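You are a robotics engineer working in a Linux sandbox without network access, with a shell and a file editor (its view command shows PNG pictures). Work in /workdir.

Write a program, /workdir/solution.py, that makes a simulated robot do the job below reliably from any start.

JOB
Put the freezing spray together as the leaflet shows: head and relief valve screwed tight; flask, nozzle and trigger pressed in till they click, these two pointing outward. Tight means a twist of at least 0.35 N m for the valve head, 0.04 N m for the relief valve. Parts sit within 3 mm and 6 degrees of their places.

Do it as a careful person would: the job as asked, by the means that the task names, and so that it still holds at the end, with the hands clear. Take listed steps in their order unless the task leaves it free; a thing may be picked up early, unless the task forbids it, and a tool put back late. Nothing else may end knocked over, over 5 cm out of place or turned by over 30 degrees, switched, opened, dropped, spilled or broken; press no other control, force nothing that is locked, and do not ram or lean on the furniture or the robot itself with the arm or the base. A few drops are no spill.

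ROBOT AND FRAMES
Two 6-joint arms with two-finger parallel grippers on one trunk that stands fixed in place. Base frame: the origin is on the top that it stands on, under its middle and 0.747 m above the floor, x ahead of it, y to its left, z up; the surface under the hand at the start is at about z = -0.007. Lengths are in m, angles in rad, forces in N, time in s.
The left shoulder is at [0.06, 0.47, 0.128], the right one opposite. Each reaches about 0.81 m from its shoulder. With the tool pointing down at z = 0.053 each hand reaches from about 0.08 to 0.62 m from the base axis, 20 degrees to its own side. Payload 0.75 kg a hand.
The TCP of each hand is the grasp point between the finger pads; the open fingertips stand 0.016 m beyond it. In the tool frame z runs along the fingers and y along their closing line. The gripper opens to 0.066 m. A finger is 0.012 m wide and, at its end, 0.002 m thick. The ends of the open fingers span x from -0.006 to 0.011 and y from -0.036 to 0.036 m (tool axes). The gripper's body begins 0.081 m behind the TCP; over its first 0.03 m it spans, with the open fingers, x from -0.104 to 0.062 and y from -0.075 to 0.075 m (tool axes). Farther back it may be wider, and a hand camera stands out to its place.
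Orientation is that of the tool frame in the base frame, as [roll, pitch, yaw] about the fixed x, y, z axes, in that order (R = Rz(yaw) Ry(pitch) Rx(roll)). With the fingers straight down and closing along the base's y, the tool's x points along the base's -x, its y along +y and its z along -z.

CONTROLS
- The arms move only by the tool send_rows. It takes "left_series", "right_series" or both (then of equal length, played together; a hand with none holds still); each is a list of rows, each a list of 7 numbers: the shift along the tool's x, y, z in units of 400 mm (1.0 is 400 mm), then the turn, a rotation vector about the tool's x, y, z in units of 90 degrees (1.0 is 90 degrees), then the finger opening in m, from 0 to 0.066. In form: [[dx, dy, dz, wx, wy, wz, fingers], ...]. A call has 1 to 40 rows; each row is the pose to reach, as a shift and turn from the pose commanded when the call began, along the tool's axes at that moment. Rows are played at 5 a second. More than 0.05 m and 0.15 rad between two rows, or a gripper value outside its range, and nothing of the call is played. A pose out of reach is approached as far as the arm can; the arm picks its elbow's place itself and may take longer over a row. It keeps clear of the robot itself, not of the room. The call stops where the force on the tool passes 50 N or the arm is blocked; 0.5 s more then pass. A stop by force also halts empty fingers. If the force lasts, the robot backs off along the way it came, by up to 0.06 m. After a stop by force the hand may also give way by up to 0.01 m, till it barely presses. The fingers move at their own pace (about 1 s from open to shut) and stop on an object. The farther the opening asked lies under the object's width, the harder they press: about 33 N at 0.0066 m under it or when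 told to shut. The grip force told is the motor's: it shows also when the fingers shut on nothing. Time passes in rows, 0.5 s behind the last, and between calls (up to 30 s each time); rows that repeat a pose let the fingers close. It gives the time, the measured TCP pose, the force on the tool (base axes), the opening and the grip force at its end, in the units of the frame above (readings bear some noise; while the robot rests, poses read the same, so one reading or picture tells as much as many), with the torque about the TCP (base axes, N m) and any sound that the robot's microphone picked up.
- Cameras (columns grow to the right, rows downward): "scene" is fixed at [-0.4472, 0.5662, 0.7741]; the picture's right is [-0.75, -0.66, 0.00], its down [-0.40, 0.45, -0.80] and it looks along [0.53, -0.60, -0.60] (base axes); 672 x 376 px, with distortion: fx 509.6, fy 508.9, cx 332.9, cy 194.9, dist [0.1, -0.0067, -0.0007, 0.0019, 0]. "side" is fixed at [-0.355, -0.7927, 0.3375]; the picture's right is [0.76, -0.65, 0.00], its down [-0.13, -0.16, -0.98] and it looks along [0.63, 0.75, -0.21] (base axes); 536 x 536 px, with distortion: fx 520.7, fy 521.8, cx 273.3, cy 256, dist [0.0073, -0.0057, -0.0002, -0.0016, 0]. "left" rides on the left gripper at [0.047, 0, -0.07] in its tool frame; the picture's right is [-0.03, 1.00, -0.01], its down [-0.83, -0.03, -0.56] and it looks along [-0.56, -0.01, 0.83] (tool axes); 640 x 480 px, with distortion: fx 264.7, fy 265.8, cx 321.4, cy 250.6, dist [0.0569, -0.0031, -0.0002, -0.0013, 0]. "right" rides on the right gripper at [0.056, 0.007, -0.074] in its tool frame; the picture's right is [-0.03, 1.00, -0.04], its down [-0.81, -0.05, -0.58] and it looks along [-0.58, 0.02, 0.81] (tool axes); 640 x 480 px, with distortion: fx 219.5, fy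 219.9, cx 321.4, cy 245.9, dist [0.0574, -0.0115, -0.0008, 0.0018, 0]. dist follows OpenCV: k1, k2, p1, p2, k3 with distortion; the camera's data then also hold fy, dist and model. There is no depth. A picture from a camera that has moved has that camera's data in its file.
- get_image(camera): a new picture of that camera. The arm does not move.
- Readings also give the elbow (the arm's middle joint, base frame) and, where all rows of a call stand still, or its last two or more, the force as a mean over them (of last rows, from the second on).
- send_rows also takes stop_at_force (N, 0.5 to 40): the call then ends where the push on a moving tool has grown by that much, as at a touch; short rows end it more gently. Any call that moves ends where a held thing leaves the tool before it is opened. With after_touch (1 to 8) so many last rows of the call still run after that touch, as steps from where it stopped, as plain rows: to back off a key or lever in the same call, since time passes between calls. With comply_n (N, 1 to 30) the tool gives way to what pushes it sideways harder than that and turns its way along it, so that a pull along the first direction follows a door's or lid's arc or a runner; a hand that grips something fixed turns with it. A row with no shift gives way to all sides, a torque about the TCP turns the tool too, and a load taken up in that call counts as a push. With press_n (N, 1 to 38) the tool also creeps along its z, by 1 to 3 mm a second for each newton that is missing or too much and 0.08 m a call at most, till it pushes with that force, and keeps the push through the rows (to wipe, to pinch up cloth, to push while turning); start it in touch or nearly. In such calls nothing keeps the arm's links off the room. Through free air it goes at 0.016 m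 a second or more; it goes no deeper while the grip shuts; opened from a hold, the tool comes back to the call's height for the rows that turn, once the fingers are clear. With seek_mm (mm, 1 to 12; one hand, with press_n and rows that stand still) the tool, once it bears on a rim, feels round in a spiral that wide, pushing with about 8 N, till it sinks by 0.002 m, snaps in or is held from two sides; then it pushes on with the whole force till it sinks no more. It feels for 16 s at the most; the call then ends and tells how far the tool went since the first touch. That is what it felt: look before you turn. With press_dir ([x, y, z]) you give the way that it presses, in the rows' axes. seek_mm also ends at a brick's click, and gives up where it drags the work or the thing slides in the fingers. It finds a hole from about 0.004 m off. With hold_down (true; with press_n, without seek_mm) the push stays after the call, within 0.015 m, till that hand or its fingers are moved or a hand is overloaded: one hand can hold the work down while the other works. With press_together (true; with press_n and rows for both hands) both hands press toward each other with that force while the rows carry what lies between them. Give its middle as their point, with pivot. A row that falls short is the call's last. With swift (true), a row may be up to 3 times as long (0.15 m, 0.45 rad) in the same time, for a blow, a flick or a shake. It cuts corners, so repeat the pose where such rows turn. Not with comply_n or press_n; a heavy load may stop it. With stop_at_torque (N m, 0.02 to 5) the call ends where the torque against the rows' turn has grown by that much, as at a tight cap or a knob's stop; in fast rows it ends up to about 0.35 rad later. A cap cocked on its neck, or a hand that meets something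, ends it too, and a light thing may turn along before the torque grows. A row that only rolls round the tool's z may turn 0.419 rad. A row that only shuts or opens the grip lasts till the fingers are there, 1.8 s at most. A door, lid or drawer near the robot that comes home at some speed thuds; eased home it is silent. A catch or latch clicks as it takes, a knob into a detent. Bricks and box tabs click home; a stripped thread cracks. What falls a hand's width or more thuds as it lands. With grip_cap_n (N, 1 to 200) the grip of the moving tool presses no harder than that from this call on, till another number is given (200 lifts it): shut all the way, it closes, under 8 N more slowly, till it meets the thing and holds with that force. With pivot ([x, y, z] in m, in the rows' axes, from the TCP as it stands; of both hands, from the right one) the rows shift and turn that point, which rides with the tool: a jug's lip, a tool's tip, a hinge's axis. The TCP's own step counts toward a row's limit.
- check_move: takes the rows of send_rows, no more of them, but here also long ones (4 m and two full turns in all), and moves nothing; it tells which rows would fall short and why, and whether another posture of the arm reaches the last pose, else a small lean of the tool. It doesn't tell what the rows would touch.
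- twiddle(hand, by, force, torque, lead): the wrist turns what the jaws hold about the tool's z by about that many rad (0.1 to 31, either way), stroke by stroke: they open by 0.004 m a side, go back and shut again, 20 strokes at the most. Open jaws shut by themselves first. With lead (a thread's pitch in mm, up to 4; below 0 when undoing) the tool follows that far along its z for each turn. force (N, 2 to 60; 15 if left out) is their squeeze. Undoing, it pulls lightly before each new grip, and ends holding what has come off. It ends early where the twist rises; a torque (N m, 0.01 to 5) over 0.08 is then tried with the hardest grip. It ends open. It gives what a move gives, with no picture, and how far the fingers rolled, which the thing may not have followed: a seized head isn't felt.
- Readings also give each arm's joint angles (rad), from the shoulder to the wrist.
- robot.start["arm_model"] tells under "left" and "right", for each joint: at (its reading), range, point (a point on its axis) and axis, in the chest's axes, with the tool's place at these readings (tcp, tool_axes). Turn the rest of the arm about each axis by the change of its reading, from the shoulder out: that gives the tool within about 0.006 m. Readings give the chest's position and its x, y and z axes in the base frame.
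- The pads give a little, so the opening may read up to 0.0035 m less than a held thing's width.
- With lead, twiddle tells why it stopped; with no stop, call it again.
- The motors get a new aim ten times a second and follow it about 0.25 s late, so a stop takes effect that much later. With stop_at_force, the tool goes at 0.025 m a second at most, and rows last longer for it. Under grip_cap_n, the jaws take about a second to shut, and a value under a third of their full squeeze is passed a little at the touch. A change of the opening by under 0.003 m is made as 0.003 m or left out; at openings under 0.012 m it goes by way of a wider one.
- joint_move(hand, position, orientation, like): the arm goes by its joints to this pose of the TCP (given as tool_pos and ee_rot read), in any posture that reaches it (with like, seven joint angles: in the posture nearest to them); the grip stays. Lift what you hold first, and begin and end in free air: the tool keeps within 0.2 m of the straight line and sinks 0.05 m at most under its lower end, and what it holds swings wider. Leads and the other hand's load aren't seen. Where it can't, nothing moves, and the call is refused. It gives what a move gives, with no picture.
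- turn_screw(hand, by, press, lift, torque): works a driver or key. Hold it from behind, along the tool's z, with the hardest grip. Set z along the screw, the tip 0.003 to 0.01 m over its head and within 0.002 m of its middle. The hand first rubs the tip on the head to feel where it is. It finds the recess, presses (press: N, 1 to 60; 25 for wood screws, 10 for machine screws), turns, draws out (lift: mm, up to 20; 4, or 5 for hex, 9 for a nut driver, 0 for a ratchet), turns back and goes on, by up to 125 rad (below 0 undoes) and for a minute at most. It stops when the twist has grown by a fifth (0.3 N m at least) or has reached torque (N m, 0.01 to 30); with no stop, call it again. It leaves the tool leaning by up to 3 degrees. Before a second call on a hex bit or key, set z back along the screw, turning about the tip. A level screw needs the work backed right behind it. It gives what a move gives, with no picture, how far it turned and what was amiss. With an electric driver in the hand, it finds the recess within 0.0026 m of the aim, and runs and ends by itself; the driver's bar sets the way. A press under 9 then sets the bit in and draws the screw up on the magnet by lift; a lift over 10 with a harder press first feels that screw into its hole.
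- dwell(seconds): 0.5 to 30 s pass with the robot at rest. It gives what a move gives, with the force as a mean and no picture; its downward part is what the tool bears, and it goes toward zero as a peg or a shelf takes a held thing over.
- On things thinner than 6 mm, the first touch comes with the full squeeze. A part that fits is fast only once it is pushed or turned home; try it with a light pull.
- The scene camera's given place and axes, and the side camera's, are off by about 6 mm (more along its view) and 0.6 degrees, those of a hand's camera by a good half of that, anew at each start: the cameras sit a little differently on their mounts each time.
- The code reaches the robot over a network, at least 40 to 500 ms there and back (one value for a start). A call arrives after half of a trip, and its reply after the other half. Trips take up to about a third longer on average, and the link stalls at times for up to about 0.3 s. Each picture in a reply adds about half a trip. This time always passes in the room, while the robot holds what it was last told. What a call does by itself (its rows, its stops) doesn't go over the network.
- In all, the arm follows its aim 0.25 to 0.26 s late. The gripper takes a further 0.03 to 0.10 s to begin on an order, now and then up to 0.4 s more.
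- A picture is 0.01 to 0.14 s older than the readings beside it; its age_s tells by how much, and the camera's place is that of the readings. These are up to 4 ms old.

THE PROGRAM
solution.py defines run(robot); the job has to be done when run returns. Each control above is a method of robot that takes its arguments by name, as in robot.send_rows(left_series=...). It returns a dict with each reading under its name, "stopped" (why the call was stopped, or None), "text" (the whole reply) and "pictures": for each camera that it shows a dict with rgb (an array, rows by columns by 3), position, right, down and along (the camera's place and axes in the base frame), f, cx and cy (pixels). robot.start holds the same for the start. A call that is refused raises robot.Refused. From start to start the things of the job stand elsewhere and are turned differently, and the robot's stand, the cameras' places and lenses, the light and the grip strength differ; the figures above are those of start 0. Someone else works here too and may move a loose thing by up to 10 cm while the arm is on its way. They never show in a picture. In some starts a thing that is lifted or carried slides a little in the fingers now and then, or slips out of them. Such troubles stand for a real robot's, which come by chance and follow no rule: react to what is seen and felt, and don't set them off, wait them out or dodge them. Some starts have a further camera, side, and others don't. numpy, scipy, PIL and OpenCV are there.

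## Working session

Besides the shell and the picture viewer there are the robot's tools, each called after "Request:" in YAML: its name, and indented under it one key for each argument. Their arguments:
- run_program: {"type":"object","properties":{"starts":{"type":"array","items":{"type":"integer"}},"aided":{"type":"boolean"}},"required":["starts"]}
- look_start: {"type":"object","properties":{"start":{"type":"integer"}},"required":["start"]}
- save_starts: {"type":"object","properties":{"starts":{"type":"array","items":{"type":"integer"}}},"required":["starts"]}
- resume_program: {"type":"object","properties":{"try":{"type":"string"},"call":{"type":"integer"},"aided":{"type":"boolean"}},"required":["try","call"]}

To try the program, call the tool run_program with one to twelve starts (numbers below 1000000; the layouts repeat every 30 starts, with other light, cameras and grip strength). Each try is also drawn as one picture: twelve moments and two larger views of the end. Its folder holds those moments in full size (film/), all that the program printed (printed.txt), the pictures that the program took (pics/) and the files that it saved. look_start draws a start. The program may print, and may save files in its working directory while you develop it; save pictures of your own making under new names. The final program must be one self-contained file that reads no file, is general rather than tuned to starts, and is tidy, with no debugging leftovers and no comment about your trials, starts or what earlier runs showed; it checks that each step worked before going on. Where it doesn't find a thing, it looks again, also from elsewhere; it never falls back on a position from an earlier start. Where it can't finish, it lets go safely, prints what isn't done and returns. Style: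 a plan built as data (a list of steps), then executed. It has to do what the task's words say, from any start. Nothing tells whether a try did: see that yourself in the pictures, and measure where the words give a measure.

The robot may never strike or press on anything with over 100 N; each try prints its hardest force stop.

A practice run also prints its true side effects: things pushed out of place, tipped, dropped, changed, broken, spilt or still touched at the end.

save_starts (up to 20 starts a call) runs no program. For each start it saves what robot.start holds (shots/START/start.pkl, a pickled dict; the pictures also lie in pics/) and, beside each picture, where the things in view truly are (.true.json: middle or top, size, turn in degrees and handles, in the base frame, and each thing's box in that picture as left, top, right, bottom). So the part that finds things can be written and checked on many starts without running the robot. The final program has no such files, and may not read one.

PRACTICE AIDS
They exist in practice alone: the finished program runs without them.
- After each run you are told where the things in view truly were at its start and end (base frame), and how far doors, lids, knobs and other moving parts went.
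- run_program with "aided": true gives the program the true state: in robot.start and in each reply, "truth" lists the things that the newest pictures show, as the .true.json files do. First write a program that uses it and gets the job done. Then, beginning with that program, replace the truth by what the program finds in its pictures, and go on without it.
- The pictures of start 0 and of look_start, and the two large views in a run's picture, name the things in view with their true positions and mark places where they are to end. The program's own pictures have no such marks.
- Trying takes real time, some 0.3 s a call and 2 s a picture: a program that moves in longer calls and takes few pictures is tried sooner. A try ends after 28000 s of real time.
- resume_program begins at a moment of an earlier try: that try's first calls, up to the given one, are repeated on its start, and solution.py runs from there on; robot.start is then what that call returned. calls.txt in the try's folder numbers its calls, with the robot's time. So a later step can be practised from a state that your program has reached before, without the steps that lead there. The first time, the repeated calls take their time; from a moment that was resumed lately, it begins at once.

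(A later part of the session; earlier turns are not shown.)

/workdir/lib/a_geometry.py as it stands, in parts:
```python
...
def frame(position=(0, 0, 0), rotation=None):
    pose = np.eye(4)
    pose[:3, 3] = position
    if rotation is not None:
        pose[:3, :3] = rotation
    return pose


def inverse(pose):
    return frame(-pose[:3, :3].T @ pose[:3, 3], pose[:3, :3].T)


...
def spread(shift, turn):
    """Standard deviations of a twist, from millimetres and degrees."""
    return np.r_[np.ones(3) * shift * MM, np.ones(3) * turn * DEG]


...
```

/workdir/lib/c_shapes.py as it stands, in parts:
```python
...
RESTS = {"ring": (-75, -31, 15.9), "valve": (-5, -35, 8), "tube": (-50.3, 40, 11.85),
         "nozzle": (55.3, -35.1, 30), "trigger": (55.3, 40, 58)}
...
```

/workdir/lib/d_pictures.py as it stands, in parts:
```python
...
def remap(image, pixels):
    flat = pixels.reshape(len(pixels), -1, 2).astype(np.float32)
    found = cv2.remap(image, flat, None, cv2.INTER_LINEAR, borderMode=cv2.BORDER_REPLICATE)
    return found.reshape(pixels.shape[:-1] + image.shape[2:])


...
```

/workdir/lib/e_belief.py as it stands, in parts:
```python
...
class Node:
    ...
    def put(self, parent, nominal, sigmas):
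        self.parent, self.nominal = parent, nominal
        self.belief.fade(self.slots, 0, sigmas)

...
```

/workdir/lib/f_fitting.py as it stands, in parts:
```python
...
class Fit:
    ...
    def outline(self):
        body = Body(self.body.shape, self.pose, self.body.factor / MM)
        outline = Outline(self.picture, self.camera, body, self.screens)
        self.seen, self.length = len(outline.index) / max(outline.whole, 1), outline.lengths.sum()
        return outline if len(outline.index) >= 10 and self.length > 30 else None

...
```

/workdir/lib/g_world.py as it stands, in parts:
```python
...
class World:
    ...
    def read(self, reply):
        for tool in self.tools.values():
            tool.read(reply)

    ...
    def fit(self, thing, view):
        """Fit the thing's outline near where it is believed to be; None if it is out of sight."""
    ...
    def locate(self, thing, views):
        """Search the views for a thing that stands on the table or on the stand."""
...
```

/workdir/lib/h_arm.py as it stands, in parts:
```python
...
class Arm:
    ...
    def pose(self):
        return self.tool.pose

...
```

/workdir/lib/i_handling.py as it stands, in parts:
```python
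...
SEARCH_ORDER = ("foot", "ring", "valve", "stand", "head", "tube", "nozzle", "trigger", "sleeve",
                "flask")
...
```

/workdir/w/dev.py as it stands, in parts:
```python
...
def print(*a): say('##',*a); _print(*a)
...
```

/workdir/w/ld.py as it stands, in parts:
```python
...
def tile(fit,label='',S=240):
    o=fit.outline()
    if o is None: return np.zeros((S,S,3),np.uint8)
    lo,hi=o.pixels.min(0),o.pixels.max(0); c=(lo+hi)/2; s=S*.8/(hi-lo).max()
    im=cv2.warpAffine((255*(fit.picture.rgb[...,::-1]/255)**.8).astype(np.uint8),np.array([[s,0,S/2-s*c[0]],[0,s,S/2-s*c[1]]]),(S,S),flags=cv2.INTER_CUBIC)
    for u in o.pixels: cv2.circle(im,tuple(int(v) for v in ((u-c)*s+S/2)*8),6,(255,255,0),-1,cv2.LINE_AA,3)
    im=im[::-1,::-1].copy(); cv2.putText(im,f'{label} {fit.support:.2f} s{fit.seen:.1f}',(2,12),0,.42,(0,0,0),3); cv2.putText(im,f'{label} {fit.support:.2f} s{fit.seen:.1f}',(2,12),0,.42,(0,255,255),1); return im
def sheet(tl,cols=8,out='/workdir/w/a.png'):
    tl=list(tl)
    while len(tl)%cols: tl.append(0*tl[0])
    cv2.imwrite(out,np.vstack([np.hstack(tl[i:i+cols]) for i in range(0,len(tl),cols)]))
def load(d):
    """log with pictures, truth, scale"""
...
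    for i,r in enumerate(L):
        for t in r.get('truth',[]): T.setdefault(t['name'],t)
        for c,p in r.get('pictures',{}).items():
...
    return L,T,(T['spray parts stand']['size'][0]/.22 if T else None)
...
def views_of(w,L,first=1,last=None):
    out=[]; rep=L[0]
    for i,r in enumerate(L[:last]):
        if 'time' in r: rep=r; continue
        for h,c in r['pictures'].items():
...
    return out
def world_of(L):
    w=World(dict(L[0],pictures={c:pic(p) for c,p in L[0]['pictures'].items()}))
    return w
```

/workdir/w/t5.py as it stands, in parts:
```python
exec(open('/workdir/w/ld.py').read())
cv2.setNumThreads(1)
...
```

View /workdir/runs/031_start0/fits0.jpg

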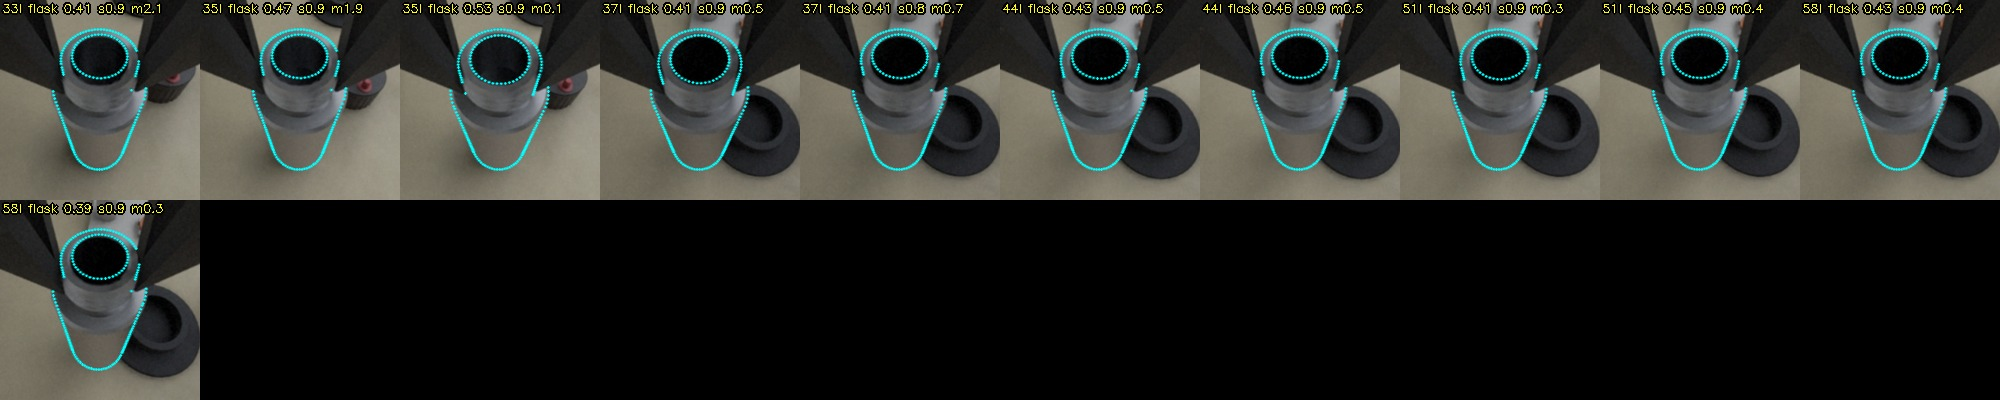

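```bash
cd /workdir && cat w/ld.py w/mont.py; cat lib/b_solids.py; cut -c1-200 runs/031_start1/log.txt | sed -n 15,70p
```

```text
import glob,pickle,sys,os,time
PIXEL_SHIFT=float(os.environ.get('PS',0))
for _f in sorted(glob.glob('/workdir/lib/*.py')): exec(compile(open(_f).read(),_f,'exec'))
np.set_printoptions(precision=2,suppress=True,linewidth=200)
def tool(r,h): return frame(r[h+'_tool_pos'],Rotation.from_euler('xyz',r[h+'_ee_rot']).as_matrix())
def canvas(pic,s=2): return cv2.resize((255*(pic.rgb[...,::-1]/255)**.7).astype(np.uint8),None,fx=s,fy=s,interpolation=cv2.INTER_CUBIC)
def dots(im,px,col=(0,255,255),s=2):
    for u in px: cv2.circle(im,tuple(int(v) for v in np.round(((u+.5)*s-.5)*8)),5,col,-1,cv2.LINE_AA,3)
NAMES=dict(foot='spray foot',flask='spray flask',sleeve='insulating sleeve',ring='seal ring',tube='dip tube',head='valve head',valve='relief valve',nozzle='spray nozzle',trigger='spray trigger',stand='spray parts stand')
def tpose(T,n,k):
    t=T[NAMES[n]]; R=rot(Z*(t.get('yaw',0)+(180 if n=='trigger' else 0))*DEG)
    z=t['foot_top_z'][0] if 'foot_top_z' in t else t['top_z']-.0045*k
    return frame(np.r_[t['centre'][:2],z+(.05*k if n=='trigger' else 0)]+R@X*k*dict(nozzle=-.0285,trigger=-.0155).get(n,0),R)
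def tile(fit,label='',S=240):
    o=fit.outline()
    if o is None: return np.zeros((S,S,3),np.uint8)
    lo,hi=o.pixels.min(0),o.pixels.max(0); c=(lo+hi)/2; s=S*.8/(hi-lo).max()
    im=cv2.warpAffine((255*(fit.picture.rgb[...,::-1]/255)**.8).astype(np.uint8),np.array([[s,0,S/2-s*c[0]],[0,s,S/2-s*c[1]]]),(S,S),flags=cv2.INTER_CUBIC)
    for u in o.pixels: cv2.circle(im,tuple(int(v) for v in ((u-c)*s+S/2)*8),6,(255,255,0),-1,cv2.LINE_AA,3)
    im=im[::-1,::-1].copy(); cv2.putText(im,f'{label} {fit.support:.2f} s{fit.seen:.1f}',(2,12),0,.42,(0,0,0),3); cv2.putText(im,f'{label} {fit.support:.2f} s{fit.seen:.1f}',(2,12),0,.42,(0,255,255),1); return im
def sheet(tl,cols=8,out='/workdir/w/a.png'):
    tl=list(tl)
    while len(tl)%cols: tl.append(0*tl[0])
    cv2.imwrite(out,np.vstack([np.hstack(tl[i:i+cols]) for i in range(0,len(tl),cols)]))
def load(d):
    """log with pictures, truth, scale"""
    L=pickle.load(open(d+'/log.pkl','rb')); T={}; F={c:sorted(glob.glob(f'{d}/pics/*_{c}.png'),key=lambda f:int(os.path.basename(f).split('_')[0])) for c in('left','right','scene','side')}
    for i,r in enumerate(L):
        for t in r.get('truth',[]): T.setdefault(t['name'],t)
        for c,p in r.get('pictures',{}).items():
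            if p['rgb'] is None: p['file']=F[c].pop(0) if F[c] else None
    return L,T,(T['spray parts stand']['size'][0]/.22 if T else None)
def pic(p): return p if p['rgb'] is not None else {**p,'rgb':cv2.imread(p['file'])[...,::-1]}
def views_of(w,L,first=1,last=None):
    out=[]; rep=L[0]
    for i,r in enumerate(L[:last]):
        if 'time' in r: rep=r; continue
        for h,c in r['pictures'].items():
            if h in w.tools and i>=first: v=View(w.cameras[h],rep,pic(c)); v.n=i; v.tool=w.tools[h]; out.append(v)
    return out
def world_of(L):
    w=World(dict(L[0],pictures={c:pic(p) for c,p in L[0]['pictures'].items()}))
    return w
import sys,cv2,numpy as np,os
# usage: mont.py out cols scale files...
out,cols,sc=sys.argv[1],int(sys.argv[2]),float(sys.argv[3]); fs=sys.argv[4:]
W,H=int(640*sc),int(480*sc); T=[]
for f in fs:
    im=cv2.imread(f); s=min(W/im.shape[1],H/im.shape[0]); im=cv2.resize(im,None,fx=s,fy=s,interpolation=cv2.INTER_AREA if s<1 else cv2.INTER_CUBIC)
    t=np.zeros((H,W,3),np.uint8); t[:min(H,im.shape[0]),:min(W,im.shape[1])]=im[:H,:W]; cv2.putText(t,os.path.basename(f)[:-4],(5,18),0,.55,(0,255,255),1); T.append(t)
while len(T)%cols: T.append(np.zeros((H,W,3),np.uint8))
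cv2.imwrite(out,np.vstack([np.hstack(T[i:i+cols]) for i in range(0,len(T),cols)]))


# ---------------------------------------------------------------- solids (mm)

class Lathe:
    """A solid of revolution. The profile (r, z) runs with the material on its left."""

    def __init__(self, colour, profile, at=(0, 0, 0), axis=Z, creases=(), hollow=False):
        self.colour = colour
        self.pose = frame(at, rot(turn_onto(Z, axis)))
        self.back = inverse(self.pose)
        corners = np.array(profile, float)
        self.a = corners if hollow else corners[:-1]
        self.b = np.roll(corners, -1, 0) if hollow else corners[1:]
        self.normal = unit(self.b - self.a)[:, ::-1] * [1, -1]
        rims, flanks = [], []
        for i, (a, b) in enumerate(zip(self.a, self.b)):
            if hollow or i > 0:
                count = 8 * int(np.clip(a[0] / 2.1 + 1, 2, 9))
                before, after = self.normal[i - 1], self.normal[i]
                convex = before[0] * after[1] > before[1] * after[0]
                rims += [(i, 2 * np.pi * j / count, 2 * np.pi * a[0] / count, convex, i in creases)
                         for j in range(count)]
            if self.normal[i, 0] > 0.05:
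                count = int(np.clip(norm(b - a) / 1.7, 1, 24))
                flanks += [(i, (j + 0.5) / count, side, count)
                           for j in range(count) for side in (-1, 1)]
        i, angle, length, self.convex, self.crease = map(np.array, zip(*rims))
        self.rim = self.spun(self.a[i], angle)
        self.rim_step = np.c_[-np.sin(angle), np.cos(angle), 0 * angle] * length[:, None]
        self.rim_faces = self.spun(self.normal[i - 1], angle), self.spun(self.normal[i], angle)
        self.flanks = list(map(np.array, zip(*flanks)))
        self.points = apply(self.pose, self.rim)

    @staticmethod
    def spun(rz, angle):
        return np.c_[rz[:, 0] * np.cos(angle), rz[:, 0] * np.sin(angle), rz[:, 1]]

    def edges(self, eye):
        """Edge samples seen from eye: point, step along the edge, outward direction, kind."""
        eye = apply(self.back, eye)
        out, kind = edge_kinds(eye - self.rim, *self.rim_faces, self.convex, self.crease)
        i, share, side, count = self.flanks
        a, b, n = self.a[i], self.b[i], self.normal[i]
        cosine = (a[:, 0] + n[:, 1] / n[:, 0] * (a[:, 1] - eye[2])) / max(norm(eye[:2]), 1e-6)
        angle = bearing(eye) + side * np.arccos(np.clip(cosine, -1, 1))
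        points = np.vstack([self.rim, self.spun(a + (b - a) * share[:, None], angle)])
        steps = np.vstack([self.rim_step, self.spun((b - a) / count[:, None], angle)])
        out = np.vstack([out, self.spun(n, angle)])
        turn = self.pose[:3, :3].T
        return (apply(self.pose, points), steps @ turn, out @ turn,
                np.r_[kind, np.where(abs(cosine) < 1, OUTLINE, HIDDEN)])

    def blocks(self, points, ends):
        """Which of the segments from the points to the ends pass through the surface."""
        p = apply(self.back, points)
        d = apply(self.back, ends) - p
        dr, dz = (self.b - self.a).T
        flat = abs(dz) < 1e-6
        slope = dr / np.where(flat, 1, dz)
        pp, pd, dd = (dot(u[:, :2], v[:, :2])[:, None] for u, v in ((p, p), (p, d), (d, d)))
        height, rise = p[:, 2:] - self.a[:, 1], d[:, 2:] + 1e-9
        r0, r1 = self.a[:, 0] + slope * height, slope * rise
        qa, qb, qc = dd - r1 * r1 + 1e-9, pd - r0 * r1, pp - r0 * r0
        disc = qb * qb - qa * qc
        t = -height / rise
        r2 = pp + 2 * t * pd + t * t * dd
        hit = flat & (t > 0) & (t < 1) & ((r2 - self.a[:, 0] ** 2) * (r2 - self.b[:, 0] ** 2) < 0)
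        for sign in (-1, 1):
            t = (sign * np.sqrt(abs(disc)) - qb) / qa
            z = height + t * rise
            hit |= ~flat & (disc > 0) & (t > 0) & (t < 1) & (z * (z - dz) < 0)
        return hit.any(1)


class Block:
    """The convex hull of some points."""

    def __init__(self, colour, corners):
        self.colour = colour
        corners = np.array(corners, float)
        hull = ConvexHull(corners)
        self.planes = hull.equations
        sides = {}
        for face, neighbours in enumerate(hull.neighbors):
            for other in neighbours:
                if self.planes[face, :3] @ self.planes[other, :3] < 0.995:
                    shared = sorted(set(hull.simplices[face]) & set(hull.simplices[other]))
                    sides[tuple(shared)] = self.planes[face, :3], self.planes[other, :3]
        samples = []
        for (i, j), faces in sorted(sides.items()):
            way = corners[j] - corners[i]
            count = int(np.clip(norm(way) / 1.7, 2, 30))
            samples += [(corners[i] + way * (k + 0.5) / count, way / count, *faces)
                        for k in range(count)]
        self.points, self.steps, *self.faces = map(np.array, zip(*samples))

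    def edges(self, eye):
        return self.points, self.steps, *edge_kinds(eye - self.points, *self.faces, True, False)

    def blocks(self, points, ends):
        gap = points @ self.planes[:, :3].T + self.planes[:, 3]
        rate = (ends - points) @ self.planes[:, :3].T + 1e-9
        t = -gap / rate
        return (np.where(rate < 0, t, 0).max(1, initial=0)
                < np.where(rate > 0, t, 1).min(1, initial=1))


HIDDEN, CREASE, OUTLINE = range(3)


def edge_kinds(sight, face_a, face_b, convex, crease):
    front_a, front_b = dot(sight, face_a) > 0, dot(sight, face_b) > 0
    kind = np.where((front_a != front_b) & convex, OUTLINE,
                    np.where(front_a & front_b & crease, CREASE, HIDDEN))
    return unit(face_a + face_b), kind


def box(colour, xs, ys, zs):
    return Block(colour, [(x, y, z) for x in xs for y in ys for z in zs])


def prism(colour, outline, width):
    return Block(colour, [(x, y, z) for x, z in outline for y in (-width / 2, width / 2)])


def rod(colour, radius, bottom, top, at=(0, 0, 0), axis=Z):
    return Lathe(colour, [(0, bottom), (radius, bottom), (radius, top), (0, top)], at, axis)


class Shape:
    """A rigid thing made of solids."""

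    def __init__(self, *solids):
        self.solids = solids
        self.colours = np.array([solid.colour for solid in solids])
        self.points = np.vstack([solid.points for solid in solids])
        self.middle = (self.points.min(0) + self.points.max(0)) / 2
        self.radius = norm(self.points - self.middle).max() + 3

    def edges(self, eye):
        """The solids' edge samples, and for each sample the number of its solid."""
        found = [solid.edges(eye) for solid in self.solids]
        owner = np.concatenate([np.full(len(f[0]), i) for i, f in enumerate(found)])
        return *(np.concatenate(column) for column in zip(*found)), owner

    def blocks(self, points, ends):
        ends = np.broadcast_to(ends, points.shape)
        way = ends - points
        t = np.clip(dot(self.middle - points, way) / dot(way, way), 0, 1)
        near = norm(points + t[:, None] * way - self.middle) < self.radius
        hit = np.zeros(len(points), bool)
        for solid in self.solids:
            todo = np.flatnonzero(near & ~hit)
            if len(todo):
                hit[todo] = solid.blocks(points[todo], ends[todo])
        return hit
search foot 8 True [151.6 142.9  -5. ] 0 <foot [0.159, 0.143, 0.011] y-103.0 t0 z[-0.002, 0.023]>
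search ring 8 True [ 132.6 -110.3   10.6] 0 <ring [0.138, -0.112, 0.015] yNone tNone z0.017>
search valve 8 True [ 129.3 -169.7    3.2] 0 <valve [0.134, -0.172, 0.021] y35.0 t0 z[0.006, 0.036]>
search stand 8 True [ 156.9 -182.2   -5. ] -98 <stand [0.16, -0.186, 0.048] y-98.0 t0 z[-0.002, 0.099]>
search head 8 True [155.9 311.1  -5. ] -107 <head [0.161, 0.309, 0.022] y-108.0 t0 z[-0.002, 0.046]>
search tube 8 True [ 201.5 -138.2    6.7] -98 <tube [0.205, -0.143, 0.061] y33.0 t0 z[0.01, 0.112]>
search nozzle 8 True [ 116.4 -231.4   23.9] -98 <nozzle [0.115, -0.262, 0.045] y-98.0 t0 z[0.027, 0.063]>
search trigger 8 True [ 190.6 -242.4   51.1] -98 <trigger [0.189, -0.259, 0.041] y82.0 t0 z[0.006, 0.076]>
search sleeve 8 True [227.7 307.1  -5.1] 0 <sleeve [0.232, 0.305, 0.034] y-83.0 t0 z[-0.002, 0.071]>
search flask 8 True [313.9 164.5  -5. ] 0 <flask [0.318, 0.161, 0.06] y-113.0 t0 z[-0.002, 0.121]>
== 1 set_foot call 21 real 80 k 0.968
  22 t63.9  {right: 14} [ 175.6 -377.3  220. ] F [6.3, 7.3, 4.6] T [0.12, -0.36, -0.09] op66.0 g0.0
  23 t67.6  {left: 14} [153.2 137.3 103.1] F [-2.6, 13.2, 0.0] T [0.39, 0.18, 0.01] op66.0 g0.0
    fit 24l foot sup0.86 seen1.00 len1054 m1.4 [-0.2  1.1  0.1  0.3  0.1  0. ]
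    fit 24l ring sup0.80 seen0.83 len121 m0.7 [ 0.8 -0.9  0.1  0.1 -0.   0.1]
    fit 24l stand sup0.85 seen0.72 len605 m0.7 [ 0.4 -0.7  0.1 -0.1  0.1  0. ]
    fit 24l tube sup0.43 seen0.48 len75 m0.3 [ 0.4 -0.2 -0.3 -0.1  0.   0. ]
  25 t69.7  {left: 5} [153.2 137.5  61.9] F [-0.3, -1.8, 7.1] T [0.42, 0.09, -0.01] op66.0 g0.0
    fit 26l foot sup0.81 seen0.99 len1292 m1.0 [-0.1  0.4 -0.3  0.1  0.  -0. ]
  27 t71.1  {left: 3} [153.4 137.1  54.1] F [-0.6, -1.3, 6.4] T [0.44, 0.08, -0.01] op66.0 g0.1
  28 t72.7  {left: 5} [153.8 137.1  31.7] F [-0.2, -3.1, 6.5] T [0.42, 0.07, -0.05] op66.0 g0.0
    fit 29l foot sup0.82 seen0.96 len1455 m0.7 [-0.   0.1 -0.1 -0.1  0.  -0. ]
  30 t73.9  {left: 2} [154.5 136.7  28.3] F [-0.9, 4.4, 4.7] T [0.39, 0.21, -0.02] op66.0 g0.0
  31 t74.9  {left: 2} [154.  137.3  26.3] F [-2.6, 8.6, 2.5] T [0.22, -0.03, -0.07] op66.0 g0.0
  32 t75.9  {left: 2} [153.9 137.2  26.3] F [0.6, 1.4, -8.6] T [-0.19, -0.05, 0.04] op66.0 g0.0
  33 t76.9  {left: 2} [153.8 137.2  26.3] F [2.2, -4.4, -7.4] T [-0.06, 0.0, -0.01] op66.0 g0.1
  34 t77.9  {left: 2} [153.8 137.2  26.3] F [0.5, -2.1, -8.3] T [-0.16, -0.03, -0.01] op66.0 g0.1
  35 t78.9  {left: 2} [153.8 137.2  26.3] F [1.6, -1.7, -7.5] T [-0.21, -0.07, 0.01] op66.0 g0.1
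  36 t79.9  {left: 2} [153.7 137.3  26.4] F [0.8, -2.0, -10.1] T [-0.42, -0.09, 0.03] op66.0 g0.0
  37 t80.9  {left: 2} [154.4 137.4  26.4] F [2.5, -3.4, -6.3] T [0.35, 0.18, 0.0] op66.0 g0.0
  38 t82.9  {left: 4} [154.6 137.2  27.3] F [1.2, -2.9, 0.1] T [0.38, 0.18, 0.0] op40.6 g29.7
## Setback (stand the foot where both hands reach it): the fingers missed the foot
== None recover call 38 real 115 k 0.968
  39 t83.7 joint_movel {position: [0.156, 0.133, 0.036], orientation: [-3.137, 0.039, 1.588], like: [1.286, 0.15, 0.0, 2.066, 0.018, 0.89, -0.279]} [154.8 137.2  27.3] F [1.8, -2.2, 0.1] T [0.12, 0.19
  40 t85.6  {left: 4, grip_cap_n: 200} [155.1 136.6  27.7] F [1.8, -3.7, -0.8] T [0.34, 0.18, 0.04] op56.1 g0.1
  41 t87.2  {left: 5} [154.4 136.4  51.2] F [0.4, -1.8, -13.3] T [-0.44, -0.17, 0.01] op56.4 g0.7
  42 t89.0  {left: 6} [154.7 136.7  51.2] F [1.4, -8.4, -2.4] T [0.37, 0.04, -0.01] op56.4 g0.8
  43 t89.8 joint_mover {position: [0.176, -0.377, 0.221], orientation: [3.103, 0.057, -1.581], like: [0.585, -0.713, 0.0, 2.195, 0.068, 1.66, -0.972]} [ 175.7 -377.5  220. ] F [3.0, 4.0, 1.7] T [-0.09
  44 t91.2  {right: 4, grip_cap_n: 200} [ 175.7 -377.5  219.9] F [-0.6, 0.3, 0.3] T [0.18, -0.28, -0.01] op66.0 g0.0
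  45 t93.0  {right: 6} [ 174.9 -378.1  227.6] F [-4.8, -5.7, -8.8] T [0.24, -0.3, 0.02] op66.0 g0.1
== 1 set_foot call 45 real 126 k 0.968
  46 t96.5  {left: 14} [181.6 373.5 221.3] F [2.3, -3.7, -9.4] T [-0.31, -0.31, 0.04] op56.4 g0.5
  47 t100.2  {left: 14} [154.2 136.7 105.1] F [-1.5, 12.4, -1.1] T [0.38, 0.21, -0.02] op66.0 g0.0
    fit 48l foot sup0.00 seen1.00 len1053 m0.0 [0. 0. 0. 0. 0. 0.]
search foot 1 False [155.6 145.4  -5. ] 0 <foot [0.179, 0.316, 0.021] y-175.0 t157 z[-0.014, 0.056]>
    fit 48l ring sup0.74 seen0.76 len111 m0.5 [ 0.1 -0.7 -0.7  0.3 -0.   0. ]
    fit 48l stand sup0.76 seen0.71 len594 m0.7 [ 0.1 -0.4 -0.3 -0.   0.1  0.1]
    fit 48l tube sup0.55 seen0.46 len71 m0.4 [ 0.3 -0.1 -0.4  0.  -0.   0. ]
## Setback (stand the foot where both hands reach it): the foot is not where it was
== None recover call 48 real 135 k 0.968
  49 t102.2 joint_movel {position: [0.155, 0.134, 0.114], orientation: [-3.135, 0.061, 1.584], like: [1.283, 0.002, 0.0, 1.959, 0.025, 1.124, -0.285]} [154.  136.4 105.2] F [0.8, -2.9, -1.2] T [0.33, 
  50 t103.6  {left: 4, grip_cap_n: 200} [154.  136.4 105.2] F [0.2, -0.9, -2.9] T [0.26, -0.01, 0.02] op66.0 g0.2
  51 t105.4  {left: 6} [153.7 136.4 115.4] F [0.9, -1.9, -9.9] T [-0.4, -0.02, 0.02] op66.0 g0.0
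  52 t106.2 joint_mover {position: [0.175, -0.378, 0.229], orientation: [3.099, 0.053, -1.581], like: [0.583, -0.71, 0.0, 2.169, 0.068, 1.689, -0.972]} [ 174.9 -378.1  227.6] F [1.6, 1.2, 3.0] T [0.09
  53 t107.6  {right: 4, grip_cap_n: 200} [ 174.9 -378.1  227.6] F [0.7, 0.5, 1.5] T [0.1, -0.1, 0.0] op66.0 g0.1
  54 t109.4  {right: 6} [ 174.9 -379.1  235.5] F [-5.5, -5.1, -9.4] T [0.22, -0.32, 0.0] op66.0 g0.1
```

View /workdir/runs/031_start1/film.png

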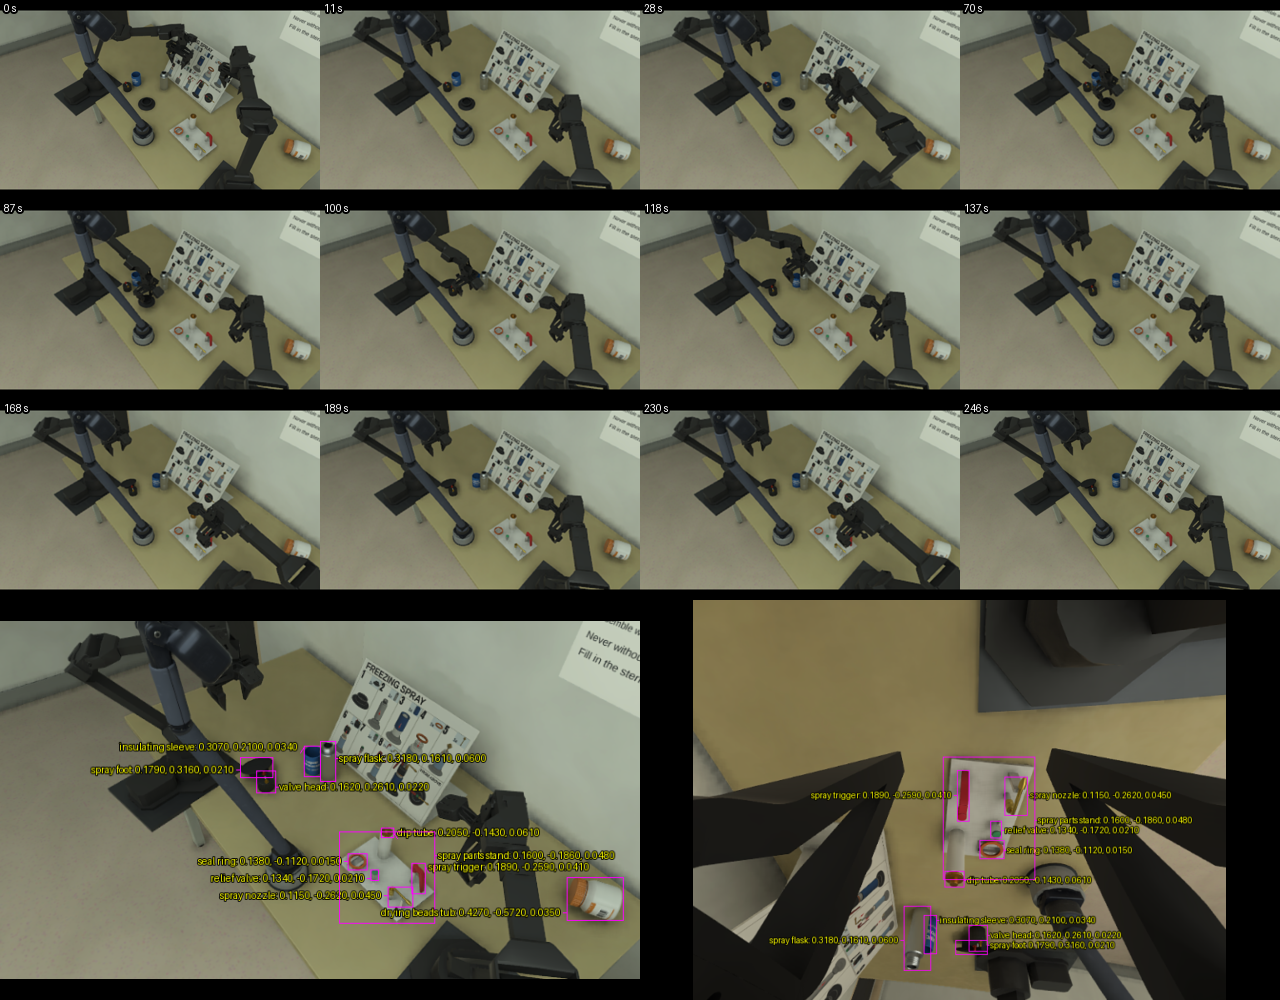

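```bash
cd /workdir && python3 -c "
import cv2,numpy as np
T=[]
for f in ['031_start0/pics/037_left','031_start0/pics/043_left']:
    im=cv2.imread('runs/'+f+'.png')[::-1,::-1]; im=im[150:390,220:420]; T.append(cv2.resize((255*(im/255)**.7).astype(np.uint8),None,fx=4,fy=4,interpolation=cv2.INTER_CUBIC))
cv2.imwrite('w/a.png',np.hstack(T))"; grep search runs/031_start7/log.txt | head -14; python3 w/mont.py w/b.png 4 0.75 $(ls runs/031_start7/pics/*.png | grep -v 000_ | head -8)
```

```text
search foot 8 True [150.2 -98.5  -5. ] 0 <foot [0.154, -0.103, 0.009] y90.0 t0 z[-0.003, 0.021]>
search ring 8 True [163.2  40.7  10.2] 0 <ring [0.165, 0.04, 0.013] yNone tNone z0.015>
search valve 8 True [145.1  87.1   2.3] 0 <valve [0.146, 0.087, 0.019] y-108.0 t0 z[0.004, 0.033]>
search stand 8 True [130.1 110.4  -5. ] 92 <stand [0.13, 0.111, 0.045] y92.0 t0 z[-0.003, 0.094]>
search head 8 True [ 212.3 -254.6   -5. ] 126 <head [0.216, -0.256, 0.019] y126.0 t0 z[-0.003, 0.042]>
search tube 8 True [94.7 61.8  5.8] 92 <tube [0.094, 0.063, 0.057] y171.0 t0 z[0.008, 0.106]>
search nozzle 8 False [0. 0. 0.] 0 <nozzle [0.159, 0.19, 0.042] y92.0 t0 z[0.025, 0.059]>
search trigger 8 True [ 93.8 172.3  47.7] 93 <trigger [0.091, 0.188, 0.036] y-86.0 t4 z[0.001, 0.072]>
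search sleeve 8 True [ 198.  -354.9   -5.1] 0 <sleeve [0.202, -0.357, 0.032] y133.0 t0 z[-0.003, 0.067]>
search flask 8 True [ 106.3 -243.6   -5. ] 0 <flask [0.108, -0.245, 0.056] y113.0 t0 z[-0.003, 0.115]>
search nozzle 10 False [0. 0. 0.] 0 <nozzle [0.159, 0.19, 0.042] y92.0 t0 z[0.025, 0.059]>
search nozzle 8 False [0. 0. 0.] 0 <nozzle [0.159, 0.19, 0.042] y92.0 t0 z[0.025, 0.059]>
search nozzle 10 False [0. 0. 0.] 0 <nozzle [0.159, 0.19, 0.042] y92.0 t0 z[0.025, 0.059]>
search nozzle 8 False [0. 0. 0.] 0 <nozzle [0.159, 0.19, 0.042] y92.0 t0 z[0.025, 0.059]>
```

View /workdir/w/a.png

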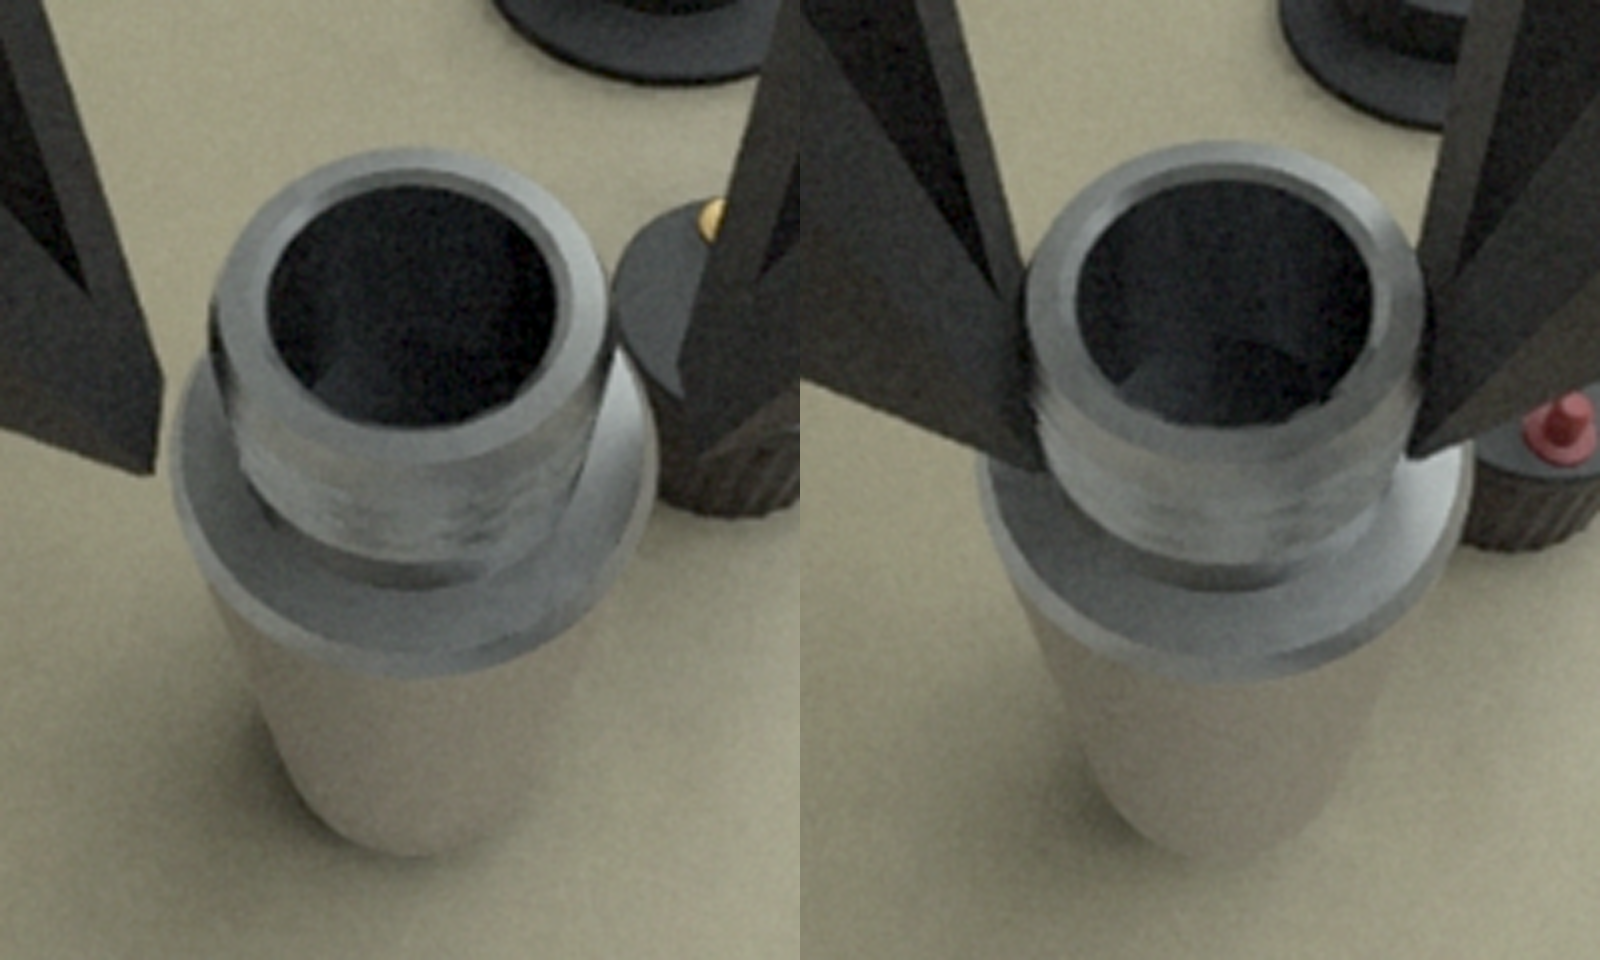

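View /workdir/w/b.png

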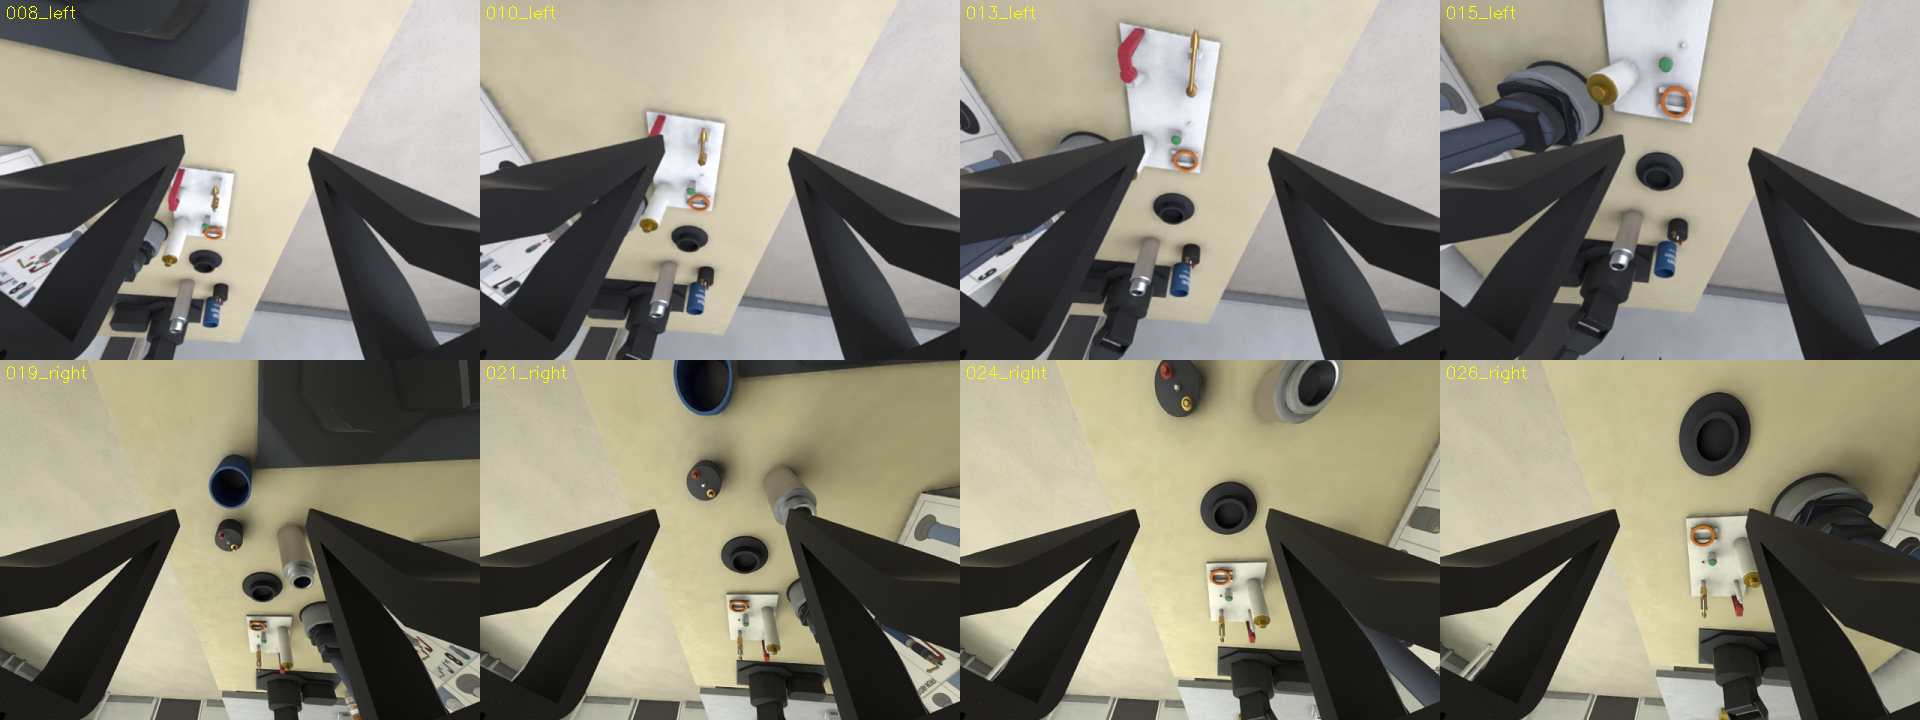

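```bash
cd /workdir && export OMP_NUM_THREADS=1 OPENBLAS_NUM_THREADS=1 && cat > w/t1.py <<'E'
exec(open('/workdir/w/ld.py').read())
L,T,k=load('runs/031_start7'); w=world_of(L); V=views_of(w,L,1,22)
print([c.cast for c in w.cameras.values()])
for n in SEARCH_ORDER[:4]: print(n,w.locate(w.things[n],V))
t=w.things['nozzle']; st=w.things['stand']; tl=[]
t.put(w.table,inverse(w.table.pose)@st.pose@frame(np.multiply(RESTS['nozzle'],w.mm)),spread(2,3))
for v in V:
    f=w.fit(t,v)
    if f and f.outline():
        tl.append(tile(f,str(v.n),400)); o=f.outline(); rgb=remap(f.picture.rgb,o.pixels-2*o.normals); r,g,b=np.log(rgb+8).T
        print(v.n,f.support,np.percentile(r-g,[10,50,90]),np.percentile(g-b,[10,50,90]),rgb.mean(0))
sheet(tl,4)
E
python3 w/t1.py
```

```text
[array([0.99, 0.99, 1.02], dtype=float32), array([1.06, 1.03, 0.91], dtype=float32)]
foot True
ring True
valve True
stand True
6 0.29360066001891366 [0.1  0.18 0.22] [0.14 0.33 0.39] [150.59 125.93  91.79]
8 0.3385935906265485 [0.13 0.19 0.24] [0.24 0.35 0.46] [152.31 124.79  85.71]
10 0.393182014322182 [0.12 0.18 0.24] [0.29 0.38 0.46] [161.51 134.83  91.26]
21 0.4289126877136694 [0.06 0.15 0.2 ] [0.2  0.36 0.49] [146.39 127.8   89.63]
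```

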